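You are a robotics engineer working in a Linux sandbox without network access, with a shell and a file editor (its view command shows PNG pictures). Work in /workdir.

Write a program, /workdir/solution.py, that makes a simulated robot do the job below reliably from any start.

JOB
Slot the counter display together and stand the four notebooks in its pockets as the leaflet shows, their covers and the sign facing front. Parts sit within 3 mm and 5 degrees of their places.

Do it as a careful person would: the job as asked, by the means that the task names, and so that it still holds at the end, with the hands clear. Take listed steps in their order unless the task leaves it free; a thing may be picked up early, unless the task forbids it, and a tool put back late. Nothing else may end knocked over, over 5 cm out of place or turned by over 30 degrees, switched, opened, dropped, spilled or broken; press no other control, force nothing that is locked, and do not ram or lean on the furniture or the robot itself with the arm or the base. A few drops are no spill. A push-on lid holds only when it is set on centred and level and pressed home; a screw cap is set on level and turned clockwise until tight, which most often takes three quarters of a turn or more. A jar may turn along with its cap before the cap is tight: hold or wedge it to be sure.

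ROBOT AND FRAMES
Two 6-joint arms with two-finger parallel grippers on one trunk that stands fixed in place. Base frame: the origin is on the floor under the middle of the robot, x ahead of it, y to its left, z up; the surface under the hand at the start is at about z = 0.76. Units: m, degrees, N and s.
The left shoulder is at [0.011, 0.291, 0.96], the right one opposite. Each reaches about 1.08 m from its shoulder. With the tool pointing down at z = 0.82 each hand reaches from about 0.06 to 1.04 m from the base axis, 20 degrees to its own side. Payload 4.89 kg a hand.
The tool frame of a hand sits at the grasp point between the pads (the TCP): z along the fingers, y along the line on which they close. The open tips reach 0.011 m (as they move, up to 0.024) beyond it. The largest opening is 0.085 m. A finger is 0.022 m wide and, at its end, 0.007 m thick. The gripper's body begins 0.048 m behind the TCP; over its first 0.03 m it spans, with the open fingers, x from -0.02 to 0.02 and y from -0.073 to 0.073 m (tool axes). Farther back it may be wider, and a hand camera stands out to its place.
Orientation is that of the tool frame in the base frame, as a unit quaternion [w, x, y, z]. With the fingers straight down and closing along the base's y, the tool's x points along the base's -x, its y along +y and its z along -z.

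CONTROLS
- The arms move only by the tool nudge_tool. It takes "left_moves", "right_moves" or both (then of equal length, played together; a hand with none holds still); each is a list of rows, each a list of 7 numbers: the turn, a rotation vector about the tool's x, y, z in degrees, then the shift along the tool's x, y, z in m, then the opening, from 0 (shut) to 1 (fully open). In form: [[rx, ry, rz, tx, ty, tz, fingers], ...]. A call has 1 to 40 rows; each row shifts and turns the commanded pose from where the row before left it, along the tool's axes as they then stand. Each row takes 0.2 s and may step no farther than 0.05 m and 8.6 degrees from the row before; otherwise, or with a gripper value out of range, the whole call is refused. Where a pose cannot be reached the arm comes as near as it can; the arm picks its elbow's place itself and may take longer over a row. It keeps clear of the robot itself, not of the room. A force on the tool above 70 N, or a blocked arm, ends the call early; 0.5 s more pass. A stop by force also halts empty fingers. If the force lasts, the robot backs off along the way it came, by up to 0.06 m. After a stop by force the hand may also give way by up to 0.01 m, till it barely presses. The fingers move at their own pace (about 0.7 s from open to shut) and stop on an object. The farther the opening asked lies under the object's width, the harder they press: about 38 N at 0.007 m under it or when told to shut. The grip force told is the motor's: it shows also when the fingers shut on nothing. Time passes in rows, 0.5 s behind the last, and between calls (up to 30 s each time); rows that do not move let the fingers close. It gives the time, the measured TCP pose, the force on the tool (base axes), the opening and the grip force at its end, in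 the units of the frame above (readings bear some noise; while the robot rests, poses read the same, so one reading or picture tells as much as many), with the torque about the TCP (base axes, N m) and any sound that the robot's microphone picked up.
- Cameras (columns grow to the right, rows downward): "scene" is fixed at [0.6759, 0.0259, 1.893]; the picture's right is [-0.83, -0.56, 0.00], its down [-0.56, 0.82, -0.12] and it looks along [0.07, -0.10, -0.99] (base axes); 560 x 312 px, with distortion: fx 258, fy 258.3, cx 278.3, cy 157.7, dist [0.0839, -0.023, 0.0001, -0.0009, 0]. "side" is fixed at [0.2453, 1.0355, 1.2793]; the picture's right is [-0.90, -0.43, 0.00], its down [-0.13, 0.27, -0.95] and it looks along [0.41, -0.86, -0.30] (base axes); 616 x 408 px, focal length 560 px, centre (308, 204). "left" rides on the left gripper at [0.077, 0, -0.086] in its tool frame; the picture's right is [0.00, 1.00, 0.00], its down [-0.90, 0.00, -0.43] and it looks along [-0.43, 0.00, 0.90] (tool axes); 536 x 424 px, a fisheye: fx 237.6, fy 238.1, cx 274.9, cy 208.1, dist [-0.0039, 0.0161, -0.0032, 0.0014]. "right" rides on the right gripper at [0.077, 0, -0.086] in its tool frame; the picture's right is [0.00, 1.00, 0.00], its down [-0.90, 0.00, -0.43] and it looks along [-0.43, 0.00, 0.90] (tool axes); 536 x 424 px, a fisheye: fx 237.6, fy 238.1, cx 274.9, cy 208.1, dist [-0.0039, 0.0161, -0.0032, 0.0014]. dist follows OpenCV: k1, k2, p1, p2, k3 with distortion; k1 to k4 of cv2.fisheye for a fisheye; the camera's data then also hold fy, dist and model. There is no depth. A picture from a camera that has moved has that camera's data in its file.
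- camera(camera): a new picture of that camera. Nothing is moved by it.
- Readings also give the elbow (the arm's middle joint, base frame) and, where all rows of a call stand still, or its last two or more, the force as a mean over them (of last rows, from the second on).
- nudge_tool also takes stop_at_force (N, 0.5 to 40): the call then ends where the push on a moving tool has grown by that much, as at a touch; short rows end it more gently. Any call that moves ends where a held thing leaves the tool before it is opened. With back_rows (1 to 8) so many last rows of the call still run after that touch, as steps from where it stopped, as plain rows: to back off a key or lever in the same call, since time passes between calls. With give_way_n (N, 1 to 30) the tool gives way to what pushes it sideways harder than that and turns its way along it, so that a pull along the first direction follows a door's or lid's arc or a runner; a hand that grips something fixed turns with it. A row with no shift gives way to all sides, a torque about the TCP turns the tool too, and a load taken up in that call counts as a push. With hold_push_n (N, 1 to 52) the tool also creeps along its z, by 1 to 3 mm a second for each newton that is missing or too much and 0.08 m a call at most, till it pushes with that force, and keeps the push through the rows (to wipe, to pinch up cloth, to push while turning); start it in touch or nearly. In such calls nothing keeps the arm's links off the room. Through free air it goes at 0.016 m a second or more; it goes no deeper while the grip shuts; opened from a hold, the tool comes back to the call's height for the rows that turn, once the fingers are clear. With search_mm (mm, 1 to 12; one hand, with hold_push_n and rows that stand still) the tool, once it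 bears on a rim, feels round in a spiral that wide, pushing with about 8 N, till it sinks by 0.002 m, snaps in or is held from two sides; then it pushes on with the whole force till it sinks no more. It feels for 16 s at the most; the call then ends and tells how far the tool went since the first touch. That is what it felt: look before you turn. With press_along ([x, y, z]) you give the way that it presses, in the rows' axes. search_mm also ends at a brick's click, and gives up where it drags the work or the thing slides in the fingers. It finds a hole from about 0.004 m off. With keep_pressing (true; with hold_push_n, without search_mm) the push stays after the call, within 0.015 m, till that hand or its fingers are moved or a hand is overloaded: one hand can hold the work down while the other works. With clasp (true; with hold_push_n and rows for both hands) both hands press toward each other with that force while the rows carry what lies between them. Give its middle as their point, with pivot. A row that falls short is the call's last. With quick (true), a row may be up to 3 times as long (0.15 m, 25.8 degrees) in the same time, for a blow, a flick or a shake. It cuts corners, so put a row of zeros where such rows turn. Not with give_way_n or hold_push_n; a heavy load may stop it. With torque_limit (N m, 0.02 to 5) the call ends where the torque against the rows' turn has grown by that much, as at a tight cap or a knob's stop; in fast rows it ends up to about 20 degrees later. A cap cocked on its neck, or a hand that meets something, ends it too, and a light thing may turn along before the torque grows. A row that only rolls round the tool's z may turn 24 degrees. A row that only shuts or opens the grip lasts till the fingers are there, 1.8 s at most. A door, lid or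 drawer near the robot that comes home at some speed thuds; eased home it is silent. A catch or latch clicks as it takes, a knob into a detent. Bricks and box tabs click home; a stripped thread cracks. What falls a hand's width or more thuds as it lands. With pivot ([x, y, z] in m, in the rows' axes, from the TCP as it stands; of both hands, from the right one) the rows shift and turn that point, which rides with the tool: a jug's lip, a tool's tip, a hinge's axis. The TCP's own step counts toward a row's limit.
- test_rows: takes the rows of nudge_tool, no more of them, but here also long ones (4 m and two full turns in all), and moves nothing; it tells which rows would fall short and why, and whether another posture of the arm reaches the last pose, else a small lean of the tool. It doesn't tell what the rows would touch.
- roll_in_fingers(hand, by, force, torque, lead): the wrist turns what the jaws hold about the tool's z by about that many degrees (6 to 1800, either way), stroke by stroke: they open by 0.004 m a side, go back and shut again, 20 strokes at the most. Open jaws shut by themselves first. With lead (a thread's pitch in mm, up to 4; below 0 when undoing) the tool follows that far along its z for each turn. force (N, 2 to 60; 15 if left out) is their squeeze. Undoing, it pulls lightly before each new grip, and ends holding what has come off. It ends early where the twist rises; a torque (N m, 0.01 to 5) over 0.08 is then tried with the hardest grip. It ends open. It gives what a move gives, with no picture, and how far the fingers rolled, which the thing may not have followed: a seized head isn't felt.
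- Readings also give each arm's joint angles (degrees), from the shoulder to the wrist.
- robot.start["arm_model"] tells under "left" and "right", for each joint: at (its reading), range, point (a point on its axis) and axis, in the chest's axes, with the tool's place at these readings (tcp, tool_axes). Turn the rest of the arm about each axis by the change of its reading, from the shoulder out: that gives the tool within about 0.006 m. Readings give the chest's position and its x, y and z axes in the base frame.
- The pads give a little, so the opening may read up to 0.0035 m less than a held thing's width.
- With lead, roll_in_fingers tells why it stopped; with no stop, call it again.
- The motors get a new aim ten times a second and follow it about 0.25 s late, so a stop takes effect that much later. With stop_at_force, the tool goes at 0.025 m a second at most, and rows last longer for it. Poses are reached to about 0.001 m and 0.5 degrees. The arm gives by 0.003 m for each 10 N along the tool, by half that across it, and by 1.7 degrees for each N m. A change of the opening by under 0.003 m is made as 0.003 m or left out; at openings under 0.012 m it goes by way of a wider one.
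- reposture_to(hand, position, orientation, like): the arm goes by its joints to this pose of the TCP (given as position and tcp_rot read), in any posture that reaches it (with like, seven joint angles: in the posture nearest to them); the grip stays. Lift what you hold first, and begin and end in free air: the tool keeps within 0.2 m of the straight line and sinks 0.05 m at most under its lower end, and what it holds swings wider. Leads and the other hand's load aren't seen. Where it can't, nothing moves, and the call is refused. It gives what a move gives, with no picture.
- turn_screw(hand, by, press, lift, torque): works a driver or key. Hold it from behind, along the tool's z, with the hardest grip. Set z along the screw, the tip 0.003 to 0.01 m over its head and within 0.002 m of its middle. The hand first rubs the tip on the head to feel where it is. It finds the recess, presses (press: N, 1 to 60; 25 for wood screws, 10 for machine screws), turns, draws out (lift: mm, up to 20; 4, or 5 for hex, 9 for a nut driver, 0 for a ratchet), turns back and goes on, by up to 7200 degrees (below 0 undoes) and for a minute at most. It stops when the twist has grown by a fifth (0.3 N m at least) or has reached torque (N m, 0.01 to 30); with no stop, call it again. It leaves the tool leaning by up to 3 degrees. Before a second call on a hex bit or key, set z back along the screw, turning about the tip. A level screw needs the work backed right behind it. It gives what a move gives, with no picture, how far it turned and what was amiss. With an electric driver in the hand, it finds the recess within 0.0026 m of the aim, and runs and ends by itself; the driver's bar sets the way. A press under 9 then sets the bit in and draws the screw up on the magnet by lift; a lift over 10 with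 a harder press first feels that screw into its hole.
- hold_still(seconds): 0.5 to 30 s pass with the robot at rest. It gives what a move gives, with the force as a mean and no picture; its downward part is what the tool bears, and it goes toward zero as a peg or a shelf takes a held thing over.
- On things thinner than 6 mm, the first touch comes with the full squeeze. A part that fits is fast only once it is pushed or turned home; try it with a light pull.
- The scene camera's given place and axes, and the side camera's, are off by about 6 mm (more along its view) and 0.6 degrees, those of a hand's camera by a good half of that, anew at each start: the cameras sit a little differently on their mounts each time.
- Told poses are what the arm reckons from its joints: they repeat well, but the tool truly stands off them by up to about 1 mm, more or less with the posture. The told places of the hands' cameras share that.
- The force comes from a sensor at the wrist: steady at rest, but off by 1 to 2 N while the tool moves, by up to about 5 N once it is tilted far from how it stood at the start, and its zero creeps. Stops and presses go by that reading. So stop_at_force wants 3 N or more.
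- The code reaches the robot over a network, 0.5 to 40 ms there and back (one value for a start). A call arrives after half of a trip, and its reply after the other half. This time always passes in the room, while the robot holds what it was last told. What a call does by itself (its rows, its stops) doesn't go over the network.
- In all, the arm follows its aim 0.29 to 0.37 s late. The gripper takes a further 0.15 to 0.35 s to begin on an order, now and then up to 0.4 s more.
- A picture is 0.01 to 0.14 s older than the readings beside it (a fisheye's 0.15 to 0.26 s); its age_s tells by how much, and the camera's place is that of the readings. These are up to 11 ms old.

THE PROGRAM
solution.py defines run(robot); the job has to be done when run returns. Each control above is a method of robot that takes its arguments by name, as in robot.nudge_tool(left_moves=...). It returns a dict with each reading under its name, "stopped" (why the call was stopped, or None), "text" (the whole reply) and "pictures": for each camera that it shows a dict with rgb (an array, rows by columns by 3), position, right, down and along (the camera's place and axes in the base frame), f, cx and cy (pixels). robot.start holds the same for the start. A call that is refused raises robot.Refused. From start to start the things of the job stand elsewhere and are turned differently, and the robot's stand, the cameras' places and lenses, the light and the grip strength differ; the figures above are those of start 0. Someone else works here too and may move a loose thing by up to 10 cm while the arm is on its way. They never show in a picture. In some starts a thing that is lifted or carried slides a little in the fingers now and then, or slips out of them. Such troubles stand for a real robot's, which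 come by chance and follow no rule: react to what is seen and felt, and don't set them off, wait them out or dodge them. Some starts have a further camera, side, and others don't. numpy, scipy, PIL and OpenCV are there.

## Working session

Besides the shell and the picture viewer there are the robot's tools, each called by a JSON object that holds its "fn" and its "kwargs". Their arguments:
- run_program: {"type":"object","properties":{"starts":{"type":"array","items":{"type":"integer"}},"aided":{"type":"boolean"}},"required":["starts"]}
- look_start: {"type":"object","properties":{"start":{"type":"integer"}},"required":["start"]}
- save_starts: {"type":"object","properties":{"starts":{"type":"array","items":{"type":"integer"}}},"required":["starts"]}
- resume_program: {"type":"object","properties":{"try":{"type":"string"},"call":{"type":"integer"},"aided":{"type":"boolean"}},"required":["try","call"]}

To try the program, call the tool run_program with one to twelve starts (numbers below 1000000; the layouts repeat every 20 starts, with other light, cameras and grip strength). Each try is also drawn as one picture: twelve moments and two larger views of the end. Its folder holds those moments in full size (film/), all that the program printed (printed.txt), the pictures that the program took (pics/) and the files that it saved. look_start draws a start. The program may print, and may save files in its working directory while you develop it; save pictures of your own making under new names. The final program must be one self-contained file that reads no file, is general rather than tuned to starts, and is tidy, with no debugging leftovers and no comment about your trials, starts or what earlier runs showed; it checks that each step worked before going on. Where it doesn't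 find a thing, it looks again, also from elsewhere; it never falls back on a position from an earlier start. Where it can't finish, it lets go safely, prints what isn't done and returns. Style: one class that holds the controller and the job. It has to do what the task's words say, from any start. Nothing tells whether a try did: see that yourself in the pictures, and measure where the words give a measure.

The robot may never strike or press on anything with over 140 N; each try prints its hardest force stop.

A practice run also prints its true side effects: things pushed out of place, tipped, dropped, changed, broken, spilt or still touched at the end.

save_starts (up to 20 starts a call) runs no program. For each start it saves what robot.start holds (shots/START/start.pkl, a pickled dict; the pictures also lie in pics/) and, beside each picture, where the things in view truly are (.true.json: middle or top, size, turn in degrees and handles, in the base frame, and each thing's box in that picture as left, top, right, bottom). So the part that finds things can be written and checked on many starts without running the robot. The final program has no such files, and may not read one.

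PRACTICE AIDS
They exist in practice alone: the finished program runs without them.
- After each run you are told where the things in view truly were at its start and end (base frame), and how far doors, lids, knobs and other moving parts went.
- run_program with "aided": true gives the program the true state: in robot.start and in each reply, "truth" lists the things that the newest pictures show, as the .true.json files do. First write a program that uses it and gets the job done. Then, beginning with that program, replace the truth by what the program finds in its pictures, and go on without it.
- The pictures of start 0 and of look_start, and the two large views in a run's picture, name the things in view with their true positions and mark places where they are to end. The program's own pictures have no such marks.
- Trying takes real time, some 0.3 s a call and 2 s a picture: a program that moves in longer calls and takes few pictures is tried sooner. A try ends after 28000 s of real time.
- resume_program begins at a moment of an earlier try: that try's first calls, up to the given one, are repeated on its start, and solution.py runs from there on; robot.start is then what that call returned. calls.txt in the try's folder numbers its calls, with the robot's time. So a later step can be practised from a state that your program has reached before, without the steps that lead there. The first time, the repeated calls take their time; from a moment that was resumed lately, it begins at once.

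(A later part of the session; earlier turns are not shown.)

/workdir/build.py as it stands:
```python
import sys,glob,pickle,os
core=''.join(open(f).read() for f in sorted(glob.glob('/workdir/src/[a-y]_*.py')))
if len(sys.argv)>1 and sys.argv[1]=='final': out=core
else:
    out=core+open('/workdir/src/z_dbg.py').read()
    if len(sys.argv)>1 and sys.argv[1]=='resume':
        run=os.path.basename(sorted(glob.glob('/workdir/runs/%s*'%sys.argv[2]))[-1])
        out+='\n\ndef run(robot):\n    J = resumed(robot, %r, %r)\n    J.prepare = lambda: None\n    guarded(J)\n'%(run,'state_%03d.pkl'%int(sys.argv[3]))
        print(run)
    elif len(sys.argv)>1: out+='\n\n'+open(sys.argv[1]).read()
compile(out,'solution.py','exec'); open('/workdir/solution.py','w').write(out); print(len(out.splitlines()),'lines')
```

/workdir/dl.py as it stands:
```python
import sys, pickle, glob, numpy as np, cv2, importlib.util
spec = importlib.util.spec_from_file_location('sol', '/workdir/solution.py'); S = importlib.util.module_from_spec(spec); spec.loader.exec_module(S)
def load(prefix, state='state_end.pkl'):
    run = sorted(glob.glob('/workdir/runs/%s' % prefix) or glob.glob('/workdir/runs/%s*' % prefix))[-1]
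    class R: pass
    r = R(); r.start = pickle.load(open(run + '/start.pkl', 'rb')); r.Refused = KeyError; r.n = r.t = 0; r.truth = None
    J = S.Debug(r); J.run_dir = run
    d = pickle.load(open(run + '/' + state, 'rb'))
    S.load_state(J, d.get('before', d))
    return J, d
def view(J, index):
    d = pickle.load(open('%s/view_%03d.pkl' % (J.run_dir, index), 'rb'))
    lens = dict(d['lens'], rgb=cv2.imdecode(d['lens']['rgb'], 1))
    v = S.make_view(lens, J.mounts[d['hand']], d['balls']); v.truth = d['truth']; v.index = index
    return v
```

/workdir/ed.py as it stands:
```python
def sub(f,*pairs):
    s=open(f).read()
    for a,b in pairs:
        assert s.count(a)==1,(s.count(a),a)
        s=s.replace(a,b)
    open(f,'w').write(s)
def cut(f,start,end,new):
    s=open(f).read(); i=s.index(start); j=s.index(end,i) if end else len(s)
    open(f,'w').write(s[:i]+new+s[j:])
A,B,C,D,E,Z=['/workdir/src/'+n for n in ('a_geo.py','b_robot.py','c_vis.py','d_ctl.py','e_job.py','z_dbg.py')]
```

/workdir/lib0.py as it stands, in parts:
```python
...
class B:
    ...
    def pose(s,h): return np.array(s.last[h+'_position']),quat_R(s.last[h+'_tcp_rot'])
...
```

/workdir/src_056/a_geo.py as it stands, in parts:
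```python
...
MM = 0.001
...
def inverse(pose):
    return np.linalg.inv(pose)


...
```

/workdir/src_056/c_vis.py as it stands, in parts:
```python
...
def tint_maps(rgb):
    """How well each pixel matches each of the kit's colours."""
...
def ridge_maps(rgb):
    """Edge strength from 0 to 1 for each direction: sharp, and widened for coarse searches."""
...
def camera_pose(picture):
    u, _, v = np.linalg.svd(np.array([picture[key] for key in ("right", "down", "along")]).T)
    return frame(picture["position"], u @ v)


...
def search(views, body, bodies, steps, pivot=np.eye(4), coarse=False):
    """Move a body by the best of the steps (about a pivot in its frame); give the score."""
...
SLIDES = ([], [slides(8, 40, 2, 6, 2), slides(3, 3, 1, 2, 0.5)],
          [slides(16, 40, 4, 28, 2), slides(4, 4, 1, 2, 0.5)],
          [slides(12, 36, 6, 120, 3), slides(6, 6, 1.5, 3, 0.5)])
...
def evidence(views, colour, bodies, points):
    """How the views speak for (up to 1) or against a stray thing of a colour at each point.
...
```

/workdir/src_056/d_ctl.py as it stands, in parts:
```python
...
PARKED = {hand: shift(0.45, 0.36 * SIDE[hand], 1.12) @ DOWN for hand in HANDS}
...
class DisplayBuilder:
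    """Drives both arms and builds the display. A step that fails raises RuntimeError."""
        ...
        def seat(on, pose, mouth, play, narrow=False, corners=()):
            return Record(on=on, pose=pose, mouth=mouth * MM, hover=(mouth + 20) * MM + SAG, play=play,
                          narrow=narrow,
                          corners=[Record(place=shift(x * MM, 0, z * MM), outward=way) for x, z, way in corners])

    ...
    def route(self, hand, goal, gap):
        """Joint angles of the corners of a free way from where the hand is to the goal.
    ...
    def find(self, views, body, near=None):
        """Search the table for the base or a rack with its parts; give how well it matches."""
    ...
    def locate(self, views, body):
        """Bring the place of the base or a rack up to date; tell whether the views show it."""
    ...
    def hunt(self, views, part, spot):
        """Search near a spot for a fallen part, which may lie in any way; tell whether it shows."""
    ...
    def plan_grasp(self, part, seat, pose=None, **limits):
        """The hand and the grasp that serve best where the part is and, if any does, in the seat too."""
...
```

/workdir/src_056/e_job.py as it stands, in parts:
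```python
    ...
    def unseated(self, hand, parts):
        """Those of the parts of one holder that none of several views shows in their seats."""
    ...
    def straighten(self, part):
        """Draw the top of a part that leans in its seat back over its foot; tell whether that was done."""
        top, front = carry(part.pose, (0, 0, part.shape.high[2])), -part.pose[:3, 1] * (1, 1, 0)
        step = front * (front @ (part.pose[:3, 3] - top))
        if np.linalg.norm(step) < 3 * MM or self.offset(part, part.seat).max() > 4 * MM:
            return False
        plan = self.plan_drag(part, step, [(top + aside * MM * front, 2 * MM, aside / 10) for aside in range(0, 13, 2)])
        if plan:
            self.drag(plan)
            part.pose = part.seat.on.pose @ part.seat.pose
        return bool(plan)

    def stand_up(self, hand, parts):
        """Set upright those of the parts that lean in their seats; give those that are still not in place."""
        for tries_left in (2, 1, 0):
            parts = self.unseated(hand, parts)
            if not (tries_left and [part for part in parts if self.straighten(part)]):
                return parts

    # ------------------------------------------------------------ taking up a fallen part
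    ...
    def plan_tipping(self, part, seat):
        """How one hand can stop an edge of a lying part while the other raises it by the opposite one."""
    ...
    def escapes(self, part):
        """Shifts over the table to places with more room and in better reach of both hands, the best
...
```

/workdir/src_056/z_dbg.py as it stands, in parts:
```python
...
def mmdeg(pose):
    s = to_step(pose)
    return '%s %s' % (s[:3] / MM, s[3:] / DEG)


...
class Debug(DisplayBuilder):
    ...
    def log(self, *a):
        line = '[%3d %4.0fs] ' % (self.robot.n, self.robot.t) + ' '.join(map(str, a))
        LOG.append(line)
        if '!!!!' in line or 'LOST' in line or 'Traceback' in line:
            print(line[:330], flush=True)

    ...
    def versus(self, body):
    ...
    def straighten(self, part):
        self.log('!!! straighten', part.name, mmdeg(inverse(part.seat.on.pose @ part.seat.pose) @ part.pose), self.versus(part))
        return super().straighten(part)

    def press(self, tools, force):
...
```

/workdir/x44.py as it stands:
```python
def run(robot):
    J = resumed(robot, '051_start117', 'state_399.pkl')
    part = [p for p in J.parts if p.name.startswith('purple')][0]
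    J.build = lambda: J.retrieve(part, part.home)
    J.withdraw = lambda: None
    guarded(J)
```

```bash
cd /workdir && grep -c get_past runs/04[36]*/log.txt | tr '\n' ' '; echo; grep -h -B5 -A3 'get_past' runs/056*/log.txt | grep -v locate | sed 's/  */ /g' | cut -c1-175
```

```text
runs/043_start102/log.txt:1 runs/043_start103/log.txt:1 runs/043_start104/log.txt:0 runs/043_start105/log.txt:3 runs/043_start106/log.txt:0 runs/043_start107/log.txt:2 runs/043_start108/log.txt:2 runs/043_start109/log.txt:1 runs/046_start110/log.txt:2 runs/046_start111/log.txt:1 runs/046_start112/log.txt:2 runs/046_start113/log.txt:2 runs/046_start114/log.txt:1 runs/046_start117/log.txt:0 runs/046_start118/log.txt:1 runs/046_start124/log.txt:1 
[335 884s] hold purple notebook vs seat [ 0.63 0.88 78.27] [ 0.15 -0.02 0.42] | in hand [0.72 0.22 0.69] [-0.01 -0.19 0. ] | holder [ 0.27 0.17 -0.05] [-0.01 0.01 -0.11] sup 0
[338 886s] hold purple notebook vs seat [-0.48 -0.3 77.76] [ 0.17 0.33 -0.15] | in hand [-0.55 -0.08 -0.14] [ 0.07 0.39 -0.01] | holder [0.01 0.04 0.2 ] [0.04 0.02 0.07] sup 0
[339 889s] lower 4 vs seat [-0.46 -0.18 65.96] [ 0.17 0.33 -0.15] dF [-0.4 0. 0.7]
[340 893s] lower 4 vs seat [-1.13 -1.43 34.16] [-0.14 0.5 -0.03] dF [-0.4 0.3 0.2]
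[342 897s] lower 4 vs seat [ 2.35 -0.25 20.87] [-0.23 -0.08 -0.1 ] dF [ 0.4 -0.3 0.6]
[342 897s] !!! get_past True
[343 900s] lower 4 vs seat [ 3. -0.62 0.58] [-0.23 -0.24 -0.1 ] dF [-0.5 0.3 0.9]
[348 906s] seated purple notebook True [ 0.19 -0.1 0.07] [0.49 0.03 0.01] sup 0.84 vs truth [ 0.2 -0.03 -0.7 ] yaw 0.1 tilt 0 case 58
[348 906s] === MOVE orange notebook to base right x 0 z 0 lean -30 flip 0 cost 0.59
--
[365 954s] hold orange notebook vs seat [ 0.62 0.77 119.74] [ 0.09 0.4 -0.05] | in hand [-0.41 0.06 -0.24] [-0.12 0.23 -0.1 ] | holder [ 0.16 0.68 -0.04] [-0.01 0.01 -0.02] su
[368 957s] hold orange notebook vs seat [ 0.78 0.04 79.75] [-0.13 -0.18 -0.04] | in hand [0.65 0.23 1.01] [-0.05 -0.24 0.02] | holder [-0.16 0.22 -0.11] [ 0.01 0.01 -0.04] sup
[369 961s] lower 4 vs seat [ 0.5 0.26 65.85] [-0.13 -0.18 -0.04] dF [ 0.2 -0.7 0.3]
[370 964s] lower 4 vs seat [ 0.94 0.51 39.05] [-0.05 -0.26 -0.06] dF [-0.3 1. 0.9]
[372 968s] lower 4 vs seat [ 3.16 -0.37 25.95] [-0.13 -0.18 -0.04] dF [-0.4 0.4 1.3]
[372 968s] !!! get_past True
[373 971s] lower 4 vs seat [ 2.79 -0.53 1.65] [-0.13 -0.18 -0.04] dF [ 0.1 -0.3 0.7]
[376 978s] ### NUDGED orange notebook [0.792, 0.069, 0.883] 1 -> [0.788, 0.069, 0.883] 2 ['right'] room 115 21
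[378 978s] seated orange notebook True [0.34 0.35 0.14] [ 2.22 -0.01 0.25] sup 0.84 vs truth [ 1.03 -0.79 -0.54] yaw 0.3 tilt 2 case 63
--
[301 811s] hold red notebook vs seat [ 1.01 1.33 125.54] [ 0.4 -0.18 -0.37] | in hand [ 0.43 -0.14 0.65] [ 0.18 -0.14 -0.07] | holder [-0.71 -0.05 0.1 ] [-0.09 -0.01 0.02] sup
[304 814s] hold red notebook vs seat [-0.21 0.13 82.82] [-0.05 0.22 0.28] | in hand [ 0.18 0.15 -0.2 ] [0.02 0.11 0.08] | holder [ 0.13 0.06 -0.12] [ 0.04 0.02 -0.01] sup 0.76
[305 818s] lower 4 vs seat [-0.19 0.35 70.72] [-0.05 0.22 0.28] dF [-0.2 0.2 0. ]
[306 820s] lower 4 vs seat [-0.57 -1.04 51.72] [-0.21 0.22 0.37] dF [-0.9 0. 0. ]
[308 824s] lower 4 vs seat [ 2.67 0.39 39.52] [ 0.11 -0.11 -0.12] dF [0. 0.1 0.7]
[308 824s] !!! get_past True
[309 829s] lower 4 vs seat [ 3.03 0.24 -0.18] [ 0.19 -0.19 -0.12] dF [0.5 0.4 0.6]
[314 836s] seated red notebook True [ 0.96 -0.39 0.2 ] [-0.05 -0.11 -0.39] sup 0.81 vs truth [ 0.18 0.42 -1.7 ] yaw -0.2 tilt 0 case 50
[314 836s] === MOVE purple notebook to base right x 0 z 0 lean 0 flip 0 cost 0.27
--
[371 980s] hold orange notebook vs seat [ 0.92 -0.18 72.47] [-0. -0.49 -0.34] | in hand [ 1.24 -0.03 -5.68] [-0.05 -0.49 -0.2 ] | holder [ 0.03 -0.39 0.16] [-0. 0.01 0.07] sup
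[374 982s] hold orange notebook vs seat [-1.3 0.1 78.23] [-0.09 0.65 0.24] | in hand [-1.02 0.04 0.19] [-0.04 0.47 0.03] | holder [0.15 0.13 0.01] [-0.01 -0.01 -0.04] sup 0.80
[375 986s] lower 4 vs seat [-1.39 0.04 65.23] [-0.09 0.65 0.24] dF [ 0.1 0.2 -0.3]
[376 989s] lower 4 vs seat [-1.07 -0.77 34.83] [-0.09 0.65 0.24] dF [0. 0.1 0.4]
[378 993s] lower 4 vs seat [ 2.59 -1.04 22.24] [-0.24 0.06 -0.05] dF [-0.3 0.1 0.3]
[378 993s] !!! get_past True
[379 997s] lower 4 vs seat [ 2.19 -0.68 0.94] [-0.16 0.14 -0.07] dF [0.2 0.6 1.5]
[384 1004s] seated orange notebook True [ 1.13 -0.05 0.16] [ 0.02 -0.27 -0.12] sup 0.71 vs truth [ 0.58 -1. -0.56] yaw -0.3 tilt 0 case 63
[384 1004s] === MOVE sign to base left x 0 z 0 lean 0 flip 0 cost 0.07
--
[323 884s] hold purple notebook vs seat [ 0.13 -0.41 119.92] [ 0.24 0.14 -0.39] | in hand [-0.4 -0.4 0.03] [ 0.16 0.25 -0.03] | holder [0.13 0.44 0.48] [ 0.02 -0.05 0.02] sup 
[326 888s] hold purple notebook vs seat [-0.41 0.29 78.94] [0.22 0.13 0.14] | in hand [-0.3 -0.06 0.54] [-0.02 0.14 0.01] | holder [ 0.3 -0.16 -0.09] [-0.01 0. -0.03] sup 0.82
[327 892s] lower 4 vs seat [-0.59 0.31 66.24] [0.22 0.13 0.14] dF [ 0.1 -0.4 0.4]
[328 895s] lower 4 vs seat [-0.94 0.75 37.24] [0.22 0.13 0.14] dF [-0.8 -0.3 1. ]
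[330 899s] lower 4 vs seat [ 1.88 0.77 24.64] [0.22 0.13 0.14] dF [0.1 0.4 1.4]
[330 899s] !!! get_past True
[331 902s] lower 4 vs seat [1.92 0.3 0.74] [0.22 0.13 0.14] dF [ 0.6 -0.6 1.4]
[336 908s] seated purple notebook True [0.6 0.16 0.11] [ 0.25 -0.23 -0.13] sup 0.89 vs truth [-1.19 -1.19 -1.21] yaw 0.6 tilt 0 case 56
[336 908s] === MOVE orange notebook to base right x 0 z 0 lean -15 flip 1 cost 0.55
--
[355 960s] hold orange notebook vs seat [ -0.19 -0.64 120.19] [-0.14 0. -0.48] | in hand [ 0.4 -0.44 0.39] [ 0.08 -0.09 -0.06] | holder [-0.14 0.14 -0.33] [ 0.05 -0.02 0.13] s
[358 964s] hold orange notebook vs seat [ 0.4 -0.68 78.24] [-0.04 -0.11 -0.1 ] | in hand [-0.07 -0.17 -0.18] [-0.03 -0.15 -0.15] | holder [-0.25 0.03 -0.19] [-0.05 0.05 0.03] 
[359 968s] lower 4 vs seat [ 0.31 -0.35 65.44] [-0.04 -0.11 -0.1 ] dF [-0.1 1.3 0. ]
[360 972s] lower 4 vs seat [-0.48 -1.55 33.75] [-0.36 0.06 0.02] dF [-0.9 -0.9 0.4]
[362 975s] lower 4 vs seat [ 3.17 -0.17 20.75] [-0.1 -0.19 0.07] dF [-0.8 0.2 1.4]
[362 975s] !!! get_past True
[363 978s] lower 4 vs seat [ 3.1 -0.02 0.15] [-0.1 -0.19 0.07] dF [0.3 0.6 1. ]
[368 985s] seated orange notebook True [ 0.04 -0.67 0.06] [ 0.12 -0.07 0.26] sup 0.82 vs truth [-0.72 0.08 -1.43] yaw 0.1 tilt 0 case 61
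[368 985s] === MOVE sign to base left x 0 z -36 lean 15 flip 1 cost 0.23
--
[388 1043s] hold orange notebook vs seat [ 0.59 0.27 118.54] [0.13 0.23 0.76] | in hand [ 0.94 -0.43 -0.89] [ 0.19 -0.04 0.12] | holder [-0.48 -0.14 0.13] [-0.03 -0.12 -0.32] 
[391 1046s] hold orange notebook vs seat [-0.08 -0.65 78.3 ] [-0.33 0.01 0.22] | in hand [0.24 0.28 0.11] [ 0.06 -0.09 -0.06] | holder [-0.27 0.06 0.02] [ 0.02 -0.02 -0.1 ] su
[392 1050s] lower 4 vs seat [ 0.02 -1.23 65.1 ] [-0.33 0.01 0.22] dF [0.2 0.4 0. ]
[393 1052s] lower 4 vs seat [-0.37 -0.79 49.7 ] [-0.26 0.01 0.37] dF [-0.1 0.2 1.6]
[395 1056s] lower 4 vs seat [ 2.43 0.36 36.41] [ 0.14 0.08 -0.15] dF [0.5 0.1 0.5]
[395 1056s] !!! get_past True
[396 1061s] lower 4 vs seat [ 2.04 0.5 -0.19] [ 0.14 0.08 -0.15] dF [-0.2 0. 1.5]
[401 1068s] seated orange notebook True [-0.6 0.09 -0.05] [ 0.58 0.09 -0.34] sup 0.89 vs truth [ 0.1 0.22 -1.05] yaw 0.8 tilt 0 case 69
[401 1068s] === MOVE sign to base left x -80 z -36 lean 45 flip 1 cost 0.88
--
[310 825s] hold red notebook vs seat [ 0.02 0.36 124.57] [ 0.18 0.12 -0.31] | in hand [ 0.26 -0.58 -0.4 ] [ 0.03 0.18 -0.16] | holder [-0.69 -0.36 0.18] [ 0.07 0.02 -0.02] sup
[313 829s] hold red notebook vs seat [-0.54 0.5 83.3 ] [0.1 0.12 0.19] | in hand [ 0.04 -0.13 0.47] [-0.09 0.06 0.03] | holder [ 0.27 -0.29 0.05] [-0.02 0.02 0.02] sup 0.81 0.
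[314 832s] lower 4 vs seat [-1.02 0.34 70.2 ] [0.1 0.12 0.19] dF [0.1 0. 0.2]
[315 835s] lower 4 vs seat [-1.28 -0.6 52.49] [-0.06 0.28 0.21] dF [-1.2 -0.3 -0.2]
[317 838s] lower 4 vs seat [ 2.12 0.34 39.4 ] [0.1 0.12 0.19] dF [ 0.3 -0.8 0.7]
[317 838s] !!! get_past True
[318 843s] lower 4 vs seat [ 2.17 0.05 -0.2 ] [0.02 0.03 0.2 ] dF [-0.2 0. 1.2]
[323 850s] seated red notebook True [-0.19 -0.82 -0.07] [-0.09 -0.22 0.01] sup 0.84 vs truth [-0.64 -1.35 -1.73] yaw -0.4 tilt 0 case 52
[323 850s] === MOVE purple notebook to base right x 0 z 0 lean 0 flip 1 cost 0.22
```

```bash
cd /workdir && cat src/c_vis.py
```

```text
# ---------------------------------------------------------------- pictures

def project(lens, points):
    """Pixels of points given in the axes of a fisheye camera."""
    radius = np.hypot(points[..., 0], points[..., 1]) + 1e-12
    angle = np.arctan2(radius, points[..., 2])
    square, k = angle * angle, lens["dist"]
    scale = angle * (1 + square * (k[0] + square * (k[1] + square * (k[2] + square * k[3])))) / radius
    return np.stack([lens["f"] * points[..., 0] * scale + lens["cx"],
                     lens["fy"] * points[..., 1] * scale + lens["cy"]], -1)


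def in_picture(lens, pixels):
    rows, columns = lens["rgb"].shape[:2]
    x, y = pixels[..., 0], pixels[..., 1]
    return ((x > 4) & (x < columns - 5) & (y > 4) & (y < rows - 5)
            & (np.hypot(x - lens["cx"], y - lens["cy"]) < 1.07 * lens["f"]))


def hidden(eye, points, bodies, balls):
    """Which points the bodies or the balls hide from the eye."""
    covered = np.zeros(len(points), bool)
    for body in bodies:
        local = inverse(body.pose)
        start = carry(local, eye)
        rays = carry(local, points) - start
        rays[np.abs(rays) < 1e-9] = 1e-9
        for block in body.shape.solids:
            near, far = (block.low + CELL - start) / rays, (block.high - CELL - start) / rays
            enter = np.maximum(np.minimum(near, far).max(1), 0)
            leave = np.minimum(np.maximum(near, far).min(1), 1)
            hit = np.nonzero(enter < leave)[0]
            if block.field is not None and len(hit):
                along = enter[hit, None] + (leave - enter)[hit, None] * np.linspace(0, 1, 24)
                depth = outline_distance(block, start[0] + along * rays[hit, :1],
                                         start[2] + along * rays[hit, 2:])
                hit = hit[(depth < -1.5 * CELL).any(1)]
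            covered[hit] = True
    centres, radii = balls[:, :3] - eye, balls[:, 3]
    square = np.sum(centres ** 2, 1) - radii ** 2
    centres, square = centres[square > 0], square[square > 0]
    free = np.nonzero(~covered)[0]
    lengths = np.linalg.norm(points[free] - eye, axis=1)
    along = unit(points[free] - eye) @ centres.T
    covered[free] = ((along > np.sqrt(square)) & (along < lengths[:, None])).any(1)
    return covered


# Hue (degrees) and saturation ranges after white balance.
TINTS = {"wood": (33, 15, 0.26, 0.68), "orange": (30, 14, 0.68, 1.1), "blue": (229, 20, 0.24, 1.1),
         "green": (126, 30, 0.24, 1.1), "purple": (317, 18, 0.32, 1.1), "red": (355, 14, 0.45, 1.1),
         "white": (0, 200, -0.1, 0.23)}
BINS = 8
GAMMA = 1.3


def warmth(balanced, pale):
    """How clearly each pixel is warmer than the pale pixels far around it, from 0 to 1."""
    red, green, blue = cv2.split(cv2.GaussianBlur(balanced, (0, 0), 1.3))
    level = np.clip(128 + 1000 * (red - blue) / (green + 0.01), 0, 255)
    neutral = 255 * (np.indices(pale[::8, ::8].shape).sum(0) % 2)
    usual = cv2.medianBlur(np.where(pale[::8, ::8], level[::8, ::8], neutral).astype(np.uint8), 27)
    return np.clip((level - cv2.resize(np.clip(usual, 90, 145), level.shape[::-1]) - 13) / 20, 0, 1)


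def tint_maps(rgb):
    """How well each pixel matches each of the kit's colours."""
    smooth = cv2.GaussianBlur(rgb.astype(np.float32), (0, 0), 0.6)
    _, saturation, value = cv2.split(cv2.cvtColor(smooth, cv2.COLOR_RGB2HSV))
    pale = (saturation < 0.25) & (value < 248)
    pale &= value >= 0.7 * np.percentile(value[pale], 95)
    white = np.median(smooth[pale], 0)
    hue, saturation, value = cv2.split(cv2.cvtColor(smooth / white, cv2.COLOR_RGB2HSV))
    maps = {}
    for name, (centre, width, least, most) in TINTS.items():
        off = np.abs((hue - centre + 180) % 360 - 180)
        floor = 0.35 if least < 0 else 0.12
        terms = ((width - off) / 6, (saturation - least) / 0.08, (most - saturation) / 0.08,
                 (value - floor) / 0.1)
        maps[name] = np.prod([np.clip(0.5 + term, 0, 1) for term in terms], 0)
    maps["cream"] = maps["white"] * warmth(smooth / white, maps["white"] > 0.8)
    maps["any"] = np.full_like(value, 0.5)
    return maps


def ridge_maps(rgb):
    """Edge strength from 0 to 1 for each direction: sharp, and widened for coarse searches."""
    smooth = cv2.GaussianBlur(rgb.astype(np.float32), (0, 0), 0.7)
    gx, gy = (cv2.Sobel(smooth, cv2.CV_32F, *order) / 8 for order in ((1, 0), (0, 1)))
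    total = np.sqrt(np.sum(gx * gx + gy * gy, 2)) + 1e-6
    sharp = []
    for angle in np.arange(BINS) * np.pi / BINS:
        across = np.linalg.norm(gx * np.float32(np.cos(angle)) + gy * np.float32(np.sin(angle)), axis=2)
        sharp.append(total ** 2 / (total ** 2 + 60) * (across / total) ** 6)
    wide = [cv2.GaussianBlur(cv2.dilate(layer, np.ones((3, 3))), (0, 0), 1.5) for layer in sharp]
    return np.stack(sharp), np.stack(wide)


def camera_pose(picture):
    u, _, v = np.linalg.svd(np.array([picture[key] for key in ("right", "down", "along")]).T)
    return frame(picture["position"], u @ v)


def make_view(picture, mount, balls):
    tints = tint_maps(picture["rgb"])
    return Record(lens=picture, told=camera_pose(picture), mount=mount, slack=np.eye(4), balls=balls,
                  image=picture["rgb"].astype(np.float32), names=list(tints),
                  tints=np.stack(list(tints.values())), ridges=ridge_maps(picture["rgb"]))


def eye_of(view):
    return view.told @ view.mount.pose @ view.slack


def family(body, bodies):
    return [body] + [other for other in bodies if other.on is body]


def relocate(body, pose, bodies):
    """Put a body, with all that stands on it, at a pose."""
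    change = pose @ inverse(body.pose)
    for member in family(body, bodies):
        member.pose = change @ member.pose


def seen_edges(view, body, bodies, limit=None):
    """Visible edge samples of a body: points, pixels, normals in the picture, and weights."""
    edges = body.shape.edges
    edges = edges[::1 + len(edges) // limit] if limit else edges
    eye = eye_of(view)
    points = carry(body.pose, edges[:, 0])
    way, first, second = (edges[:, i] @ body.pose[:3, :3].T for i in (1, 2, 3))
    toward = unit(eye[:3, 3] - points)
    facing = np.stack([np.sum(first * toward, 1), np.sum(second * toward, 1)])
    outline = facing.min(0) < 0
    pixels = project(view.lens, carry(inverse(eye), points))
    along = project(view.lens, carry(inverse(eye), points + MM * way)) - pixels
    length = np.linalg.norm(along, axis=1)
    distinct = facing[1] > -0.3 if body.shape.two_tone else outline | (facing.min(0) > 0.35)
    keep = (facing.max(0) > 0) & distinct & (length > 0.2) & in_picture(view.lens, pixels)
    keep[keep] = ~hidden(eye[:3, 3], points[keep], bodies, view.balls)
    normals = unit(along)[:, ::-1] * (1, -1)
    weights = np.where(outline | body.shape.two_tone, 1.0, 0.5) * np.minimum(length, 1.5)
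    return points[keep], pixels[keep], normals[keep], weights[keep]


def vagueness(view, body, bodies):
    """How uncertain a view would leave the place of a plate's foot within its plane (mm a pixel)."""
    points, pixels, normals, weights = seen_edges(view, body, bodies)
    steps = np.diag(spread(1, 1))[[0, 2, 4]]
    changes = inverse(eye_of(view)) @ body.pose @ to_pose(steps) @ inverse(body.pose)
    slopes = np.sum((project(view.lens, carry(changes, points)) - pixels) * normals, 2)
    return np.sqrt(np.trace(inverse((slopes * weights) @ slopes.T + 0.1 * np.eye(3))))


def seen_skin(view, body, bodies, limit):
    """Visible samples of a body's faces, with their colours and how squarely they show."""
    eye = eye_of(view)
    points = carry(body.pose, body.shape.skin[:, 0])
    normals = body.shape.skin[:, 1] @ body.pose[:3, :3].T
    facing = np.sum(normals * unit(eye[:3, 3] - points), 1)
    keep = np.nonzero((facing > 0.05) & ((points[:, 2] > TABLE + 3 * MM) | (normals[:, 2] > 0.7)))[0]
    stride = max(1.0, len(keep) / limit)
    keep = np.random.default_rng(0).permutation(keep)[:limit]
    keep = keep[~hidden(eye[:3, 3], points[keep], bodies, view.balls)]
    keep = keep[in_picture(view.lens, project(view.lens, carry(inverse(eye), points[keep])))]
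    return points[keep], body.shape.colours[keep], facing[keep] * stride


def look_up(view, maps, layers, points, changes):
    """Values of the maps at points, for each change of their pose."""
    pixels = project(view.lens, carry(inverse(eye_of(view)) @ changes, points))
    column = np.clip(pixels[..., 0] + 0.5, 0, maps.shape[2] - 1).astype(int)
    row = np.clip(pixels[..., 1] + 0.5, 0, maps.shape[1] - 1).astype(int)
    return maps[layers, row, column]


def agreement(views, members, bodies, changes, coarse=False):
    """How well colours and edges match, from 0 to 1, if the members are moved by each change."""
    sums = np.zeros((2, len(changes)))
    totals = np.full((2, 1), 1e-6)
    limit = (500 if coarse else 1600) // len(members)
    for view in views:
        for body in members:
            points, colours, weights = seen_skin(view, body, bodies, limit // 2)
            layers = np.array([view.names.index(colour) for colour in colours], int)
            sums[0] += look_up(view, view.tints, layers, points, changes) @ weights
            totals[0] += weights.sum()
            points, _, normals, weights = seen_edges(view, body, bodies, limit)
            weights = weights * (1 + len(body.shape.edges) // limit)
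            layers = np.round(np.arctan2(normals[:, 1], normals[:, 0]) / np.pi * BINS).astype(int)
            sums[1] += look_up(view, view.ridges[coarse], layers % BINS, points, changes) @ weights
            totals[1] += weights.sum()
    return sums / (totals + 10)


def search(views, body, bodies, steps, pivot=np.eye(4), coarse=False):
    """Move a body by the best of the steps (about a pivot in its frame); give the score."""
    centre = body.pose @ pivot
    changes = centre @ to_pose(steps) @ inverse(centre)
    scores = agreement(views, family(body, bodies), bodies, changes, coarse).mean(0)
    relocate(body, changes[scores.argmax()] @ body.pose, bodies)
    return scores.max()


def match_edges(view, body, bodies, reach):
    """Edge samples of a body with the places where the picture shows them."""
    points, pixels, normals, weights = seen_edges(view, body, bodies)
    if not len(points):
        return points, pixels, normals, weights, 0.0
    offsets = around(reach + 1, 0.25)
    lines = pixels[:, None] + offsets[:, None] * normals[:, None]
    profile = 0
    for aside in (-1, 0, 1):
        where = (lines + aside * normals[:, None, ::-1] * (1, -1)).astype(np.float32)
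        profile = profile + cv2.remap(view.image, where[..., 0], where[..., 1], cv2.INTER_CUBIC) / 3
    profile = 255 * (np.maximum(profile, 0) / 255) ** GAMMA
    slope = np.linalg.norm(profile[:, 4:] - profile[:, :-4], axis=2)
    offsets = offsets[2:-2]
    peaks = (slope[:, 1:-1] >= slope[:, :-2]) & (slope[:, 1:-1] > slope[:, 2:])
    merit = peaks * np.sqrt(slope[:, 1:-1]) * np.exp(-(offsets[1:-1] / reach) ** 2)
    best, rows = merit.argmax(1) + 1, np.arange(len(points))
    before, peak, after = (slope[rows, best + k] for k in (-1, 0, 1))
    found = offsets[best] + 0.125 * (before - after) / np.minimum(before - 2 * peak + after, -1e-6)
    strength = (merit.max(1) > 0) * peak ** 2 / (peak ** 2 + 100)
    return points, pixels + found[:, None] * normals, normals, weights * strength, weights.sum()


def refine(views, measured, bodies, free, reaches=(3, 2, 1.5, 1.5)):
    """Fit poses to the edges of the measured bodies.

    free lists (thing, spread, expected pose): a thing is a body (its pose is relative to what
    it stands on), a view (its camera's slack) or a camera mount. Each measured body is given
    its support, the share of its visible edges that the pictures bear out."""
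    column = {id(thing): 6 * i for i, (thing, _, _) in enumerate(free)}
    size = 6 * len(free)

    def rigid(gradient, points, pose):
        local, gradient = carry(inverse(pose), points), gradient @ pose[:3, :3]
        return np.hstack([gradient, np.cross(local, gradient)])

    def present(thing):
        if hasattr(thing, "slack"):
            return thing.slack
        return thing.pose if thing.on is None else inverse(thing.on.pose) @ thing.pose

    for reach in reaches:
        matches = []
        for view in views:
            for body in measured:
                points, *rest = match_edges(view, body, bodies, reach)
                matches.append((view, body, carry(inverse(body.pose), points), *rest))
        for _ in range(3):
            normal, pull = np.zeros((size, size)), np.zeros(size)
            tally = {id(body): np.zeros(2) for body in measured}
            for view, body, local, found, normals, weights, total in matches:
                eye, points = eye_of(view), carry(body.pose, local)
                probes = carry(inverse(eye), points + 1e-5 * np.eye(4, 3, -1)[:, None])
                misses = np.sum((project(view.lens, probes) - found) * normals, 2)
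                miss, gradient = misses[0], (misses[1:] - misses[0]).T / 1e-5
                jacobian = np.zeros((len(points), size))
                for thing, sign in ((body, 1), (body.on, 1), (view, -1), (view.mount, -1)):
                    if id(thing) in column:
                        at = column[id(thing)]
                        jacobian[:, at:at + 6] = sign * rigid(gradient, points,
                                                              thing.pose if sign > 0 else eye)
                trust = weights / (1 + (miss / (0.3 * reach)) ** 2)
                normal += jacobian.T @ (jacobian * trust[:, None])
                pull -= jacobian.T @ (miss * trust)
                tally[id(body)] += weights @ (np.abs(miss) < 0.8), total
            for thing, sigma, expected in free:
                at = slice(column[id(thing)], column[id(thing)] + 6)
                normal[at, at] += np.diag(1 / sigma ** 2)
                pull[at] -= to_step(inverse(expected) @ present(thing)) / sigma ** 2
            for (thing, _, _), step in zip(free, np.linalg.solve(normal, pull).reshape(-1, 6)):
                if hasattr(thing, "slack"):
                    thing.slack = thing.slack @ to_pose(step)
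                else:
                    relocate(thing, thing.pose @ to_pose(step), bodies)
    for body in measured:
        body.support = tally[id(body)][0] / (tally[id(body)][1] + 10)


FLAT_PLAY = spread((5, 1e-3, 5), (1e-3, 5, 1e-3))
FREE_PLAY = spread((5, 3, 5), (3, 5, 3))


def slides(aside, down, step, angle, angle_step):
    """Steps (mm, degrees) by which a held plate may have slid and turned in its plane."""
    return lattice(around(aside, step) * MM, [0], np.arange(-down, aside + 1, step) * MM,
                   [0], around(angle, angle_step) * DEG, [0])


def leans(angle):
    """Steps by which a standing plate may lean out of its plane."""
    return lattice([0], [0], [0], around(angle, 0.3) * DEG, [0], [0])


SLIDES = ([], [slides(8, 40, 2, 6, 2), slides(3, 3, 1, 2, 0.5)],
          [slides(16, 40, 4, 28, 2), slides(4, 4, 1, 2, 0.5)],
          [slides(12, 36, 6, 120, 3), slides(6, 6, 1.5, 3, 0.5)])


def jitter(chance, play, count):
    """Random steps, each along some of the six freedoms."""
    return chance.normal(0, play, (count, 6)) * (chance.random((count, 6)) < 0.6)


def evidence(views, colour, bodies, points):
    """How the views speak for (up to 1) or against a stray thing of a colour at each point.

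    The colour tells little where a known body that has it as well lies behind the point."""
    alike = [Record(pose=body.pose, shape=Record(solids=[block])) for body in bodies
             for block in body.shape.solids if block.colour in (colour, "cream")]
    total, count = np.zeros(len(points)), np.zeros(len(points))
    for view in views:
        eye = eye_of(view)
        layer = view.names.index("cream" if colour == "white" else colour)
        tint = look_up(view, view.tints, layer, points, STILL)[0]
        seen = in_picture(view.lens, project(view.lens, carry(inverse(eye), points)))
        seen[seen] = ~hidden(eye[:3, 3], points[seen], bodies, view.balls)
        tinted = seen & (tint > 0.2)
        backed = np.zeros(len(points))
        for aside in np.r_[np.eye(2), -np.eye(2)] @ eye[:3, :2].T * 3 * MM:
            backed[tinted] += hidden(eye[:3, 3], 4 * (points[tinted] + aside) - 3 * eye[:3, 3], alike, NOWHERE)
        total += seen * (np.where(backed > 0, 0.15, 1) * tint - (1 - tint))
        count += seen
    inside = np.min([body_clearance(np.insert(points, 3, 0, 1)[:, None], body) for body in bodies], 0) < -MM
    return np.where(inside, -1, total / np.maximum(count, 2.5))


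def likely_poses(views, part, bodies, spot):
    """Distinct poses near a spot on the table in which a part fills what shows in its colour.

    Gives the pose and its play, for poses flat on the table and for others."""
    step, size = 7 * MM, np.array([87, 87, 42])
    corner = spot + (-0.3, -0.3, part.thickness / 2 - step)
    cells = lattice(*map(np.arange, size))
    inner = np.all((cells > 0) & (cells < size - 1), 1)
    points = corner + step * cells
    volume = np.full(len(cells), -1.0)
    volume[inner] = evidence(views, part.colour, bodies, points[inner])
    chance = np.random.default_rng(0)
    middle = part.middle[:3, 3]
    plate = chance.permutation(part.shape.skin[part.shape.skin[:, 1, 1] > 0.5, 0])[:120] * (1, 0, 1) - middle

    def rate(poses):
        index = np.clip(np.rint((carry(poses, plate) - corner) / step), 0, size - 1).astype(int)
        return volume.reshape(size)[tuple(np.moveaxis(index, -1, 0))].mean(1)

    for play, number, count in ((FLAT_PLAY, 2000, 4), (FREE_PLAY, 6000, 8)):
        flat = play is FLAT_PLAY
        odds = (np.maximum(volume, 0) ** 2 + 1e-12) * ((cells[:, 2] == 1) | (not flat))
        yaws, spins, slopes, faces = chance.uniform(-1, 1, (4, number))
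        slopes = np.where(faces > 0, 1, -1) * (np.pi / 2 if flat else np.arcsin(np.abs(slopes) ** 0.5))
        turns = Rotation.from_euler("ZXY", np.c_[np.pi * yaws, slopes, np.pi * spins]).as_rotvec()
        poses = to_pose(np.c_[points[chance.choice(len(points), number, p=odds / odds.sum())], turns])
        scores = rate(poses)
        for scale in np.geomspace(6, 0.5, 80):
            trials = poses @ to_pose(jitter(chance, scale * play, len(poses)))
            ratings = rate(trials)
            poses = np.where((ratings > scores)[:, None, None], trials, poses)
            best = np.argsort(-np.maximum(ratings, scores))[:int(0.97 * len(poses))]
            poses, scores = poses[best], np.maximum(ratings, scores)[best]
        while len(poses) and count:
            yield poses[0] @ frame(-middle), play
            distinct = np.linalg.norm(carry(poses, plate) - carry(poses[0], plate), axis=2).max(1) > 0.025
            poses, scores, count = poses[distinct], scores[distinct], count - 1


def outlined_poses(views, part, spot):
    """Distinct poses, flat on the table near a spot, in which the views show a part's outline."""
    step, size, border = 2 * MM, 300, 85
    line = step * (np.arange(size + 2 * border) - size / 2 - border)
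    plane = spot + lattice(line, line, [part.thickness]).reshape(len(line), len(line), 3)
    pixels = [project(view.lens, carry(inverse(eye_of(view)), plane)).astype(np.float32) for view in views]
    ridges = np.median([ridge_maps(cv2.remap(view.image, where, None, cv2.INTER_LINEAR))[1]
                        for view, where in zip(views, pixels)], 0)
    ridges -= [cv2.blur(layer, (21, 21)) for layer in ridges]
    outline, scores = part.shape.edges[part.shape.edges[:, 3, 1] > 0.5][::2], []
    poses = [turn("z", yaw) @ turn("x", 90) @ inverse(part.middle) for yaw in range(0, 360, 3)]
    for pose in poses:
        cells = np.rint(carry(pose, outline[:, 0]) / step).astype(int) + border
        ways = outline[:, 1] @ pose[:3, :3].T
        layers = np.round(np.arctan2(-ways[:, 1], ways[:, 0]) / np.pi * BINS).astype(int) % BINS
        scores.append(sum(ridges[layer, x:x + size, y:y + size] for layer, (x, y, _) in zip(layers, cells)))
    scores = np.array(scores)
    for _ in range(3):
        index, x, y = np.unravel_index(scores.argmax(), scores.shape)
        yield frame(plane[x + border, y + border] - part.thickness / 2 * UP) @ poses[index], FLAT_PLAY
        scores[:, max(0, x - 12):x + 12, max(0, y - 12):y + 12] = 0


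def print_match(views, part, bodies):
    """How much more than a plain face the printed patches of a part differ from its colour."""
    total = 0.0
    for view in views:
        eye = eye_of(view)
        for patch in part.shape.prints:
            points = carry(part.pose, patch)
            facing = np.sign(patch[0, 1]) * unit(eye[:3, 3] - points) @ part.pose[:3, 1]
            seen = (facing > 0.2) & in_picture(view.lens, project(view.lens, carry(inverse(eye), points)))
            seen &= ~hidden(eye[:3, 3], points, bodies, view.balls)
            tint = look_up(view, view.tints, view.names.index(part.colour), points, STILL)[0]
            total += np.mean(seen * facing * (0.85 - tint))
    return total / len(views)
```

```bash
cd /workdir && cat > t_mem.py <<'E'
from dl import *
import tracemalloc, time, resource
print('rss at import', resource.getrusage(resource.RUSAGE_SELF).ru_maxrss//1024)
tracemalloc.start()
def m(name, f):
    tracemalloc.reset_peak(); a=tracemalloc.get_traced_memory()[0]; t=time.time(); r=f(); b,p=tracemalloc.get_traced_memory()
    print('%-14s peak +%4d MB  kept +%4d MB  %.1fs'%(name,(p-a)/1e6,(b-a)/1e6,time.time()-t),flush=True); return r
J,d=m('load',lambda:load('051_start117','case_004_trace.pkl'))
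V=m('views',lambda:[view(J,i) for i in d['views']])
part=[p for p in J.parts if p.name==d['body']][0]
m('find',lambda:J.find(V[:2],J.racks[1]))
m('locate',lambda:J.locate(V,J.base))
print(m('hunt',lambda:S.DisplayBuilder.hunt(J,V,part,d['spot'])), part.pose[:3,3])
m('grasp',lambda:J.plan_grasp(part,part.home))
m('tipping',lambda:J.plan_tipping(part,part.home))
m('escapes',lambda:list(S.islice(J.escapes(part),24)))
m('slides',lambda:S.search(V[:2],part,J.bodies,S.SLIDES[3][0],coarse=True))
m('route',lambda:J.route('left',S.PARKED['left'],0.08))
print('rss', resource.getrusage(resource.RUSAGE_SELF).ru_maxrss//1024)
E
python3 t_mem.py
```

```text
rss at import 84
load           peak +  37 MB  kept +  33 MB  4.1s
views          peak + 137 MB  kept + 104 MB  0.4s
find           peak +  36 MB  kept +   0 MB  1.5s
locate         peak +   3 MB  kept +   0 MB  1.8s
hunt           peak +1222 MB  kept +   0 MB  18.7s
True [ 0.74 -0.13  0.76]
grasp          peak +  11 MB  kept +   0 MB  1.0s
tipping        peak +   9 MB  kept +   0 MB  7.0s
escapes        peak +  12 MB  kept +   0 MB  0.5s
slides         peak +  80 MB  kept +   0 MB  0.2s
route          peak +   4 MB  kept +   0 MB  0.0s
rss 1425
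```

```bash
cd /workdir && python3 - <<'E'
from ed import *
sub(C,('''    tints = tint_maps(picture["rgb"])
    return Record(lens=picture, told=camera_pose(picture), mount=mount, slack=np.eye(4), balls=balls,
                  image=picture["rgb"].astype(np.float32), names=list(tints),
                  tints=np.stack(list(tints.values())), ridges=ridge_maps(picture["rgb"]))
''','''    tints = tint_maps(picture["rgb"])
    stacks = [np.stack(list(tints.values())), *ridge_maps(picture["rgb"])]
    colours, *ridges = ((255 * stack + 0.5).astype(np.uint8) for stack in stacks)
    return Record(lens=picture, told=camera_pose(picture), mount=mount, slack=np.eye(4), balls=balls,
                  image=picture["rgb"].astype(np.float32), names=list(tints), tints=colours, ridges=ridges)
'''),('''    return maps[layers, row, column]
''','''    return maps[layers, row, column] / 255
'''),('''    """Values of the maps at points, for each change of their pose."""''','''    """Values of the maps, from 0 to 1, at points, for each change of their pose."""'''),
('''    volume[inner] = evidence(views, part.colour, bodies, points[inner])
''','''    for some in np.array_split(np.nonzero(inner)[0], 40):
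        volume[some] = evidence(views, part.colour, bodies, points[some])
'''))
sub(E,('''        if np.linalg.norm(step) < 3 * MM or''','''        if np.linalg.norm(step) < 4 * MM or'''),
('''        """Set upright those of the parts that lean in their seats; give those that are still not in place."""
        for tries_left in (2, 1, 0):
            parts = self.unseated(hand, parts)
            if not (tries_left and [part for part in parts if self.straighten(part)]):
                return parts
''','''        """Set upright those of the parts that lean in their seats; give those that are not in place then."""
        for tries_left in (2, 1, 0):
            astray = self.unseated(hand, parts)
            if not (tries_left and [part for part in parts if self.straighten(part)]):
                return astray
'''))
sub(Z,('''        self.log('!!! straighten', part.name, mmdeg(inverse(part.seat.on.pose @ part.seat.pose) @ part.pose), self.versus(part))
        return super().straighten(part)
''','''        line = (part.name, mmdeg(inverse(part.seat.on.pose @ part.seat.pose) @ part.pose), self.versus(part))
        r = super().straighten(part)
        self.log('!!! straightened' if r else 'left alone', *line)
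        return r
'''))
E
python3 build.py && python3 t_mem.py && grep -n '\.tints\|\.ridges' src/*.py
```

```text
2692 lines
rss at import 84
load           peak +  37 MB  kept +  33 MB  4.0s
views          peak +  83 MB  kept +  36 MB  0.4s
find           peak +  36 MB  kept +   0 MB  1.6s
locate         peak +   3 MB  kept +   0 MB  1.9s
hunt           peak + 113 MB  kept +   0 MB  17.6s
True [ 0.74 -0.13  0.76]
grasp          peak +  11 MB  kept +   0 MB  1.0s
tipping        peak +   9 MB  kept +   0 MB  6.8s
escapes        peak +  12 MB  kept +   0 MB  0.5s
slides         peak +  80 MB  kept +   0 MB  0.2s
route          peak +   4 MB  kept +   0 MB  0.0s
rss 304
src/c_vis.py:190:            sums[0] += look_up(view, view.tints, layers, points, changes) @ weights
src/c_vis.py:195:            sums[1] += look_up(view, view.ridges[coarse], layers % BINS, points, changes) @ weights
src/c_vis.py:322:        tint = look_up(view, view.tints, layer, points, STILL)[0]
src/c_vis.py:408:            tint = look_up(view, view.tints, view.names.index(part.colour), points, STILL)[0]
src/d_ctl.py:344:        rough = sum(look_up(view, view.tints, [view.names.index(c) for c in colours[pick]],
```

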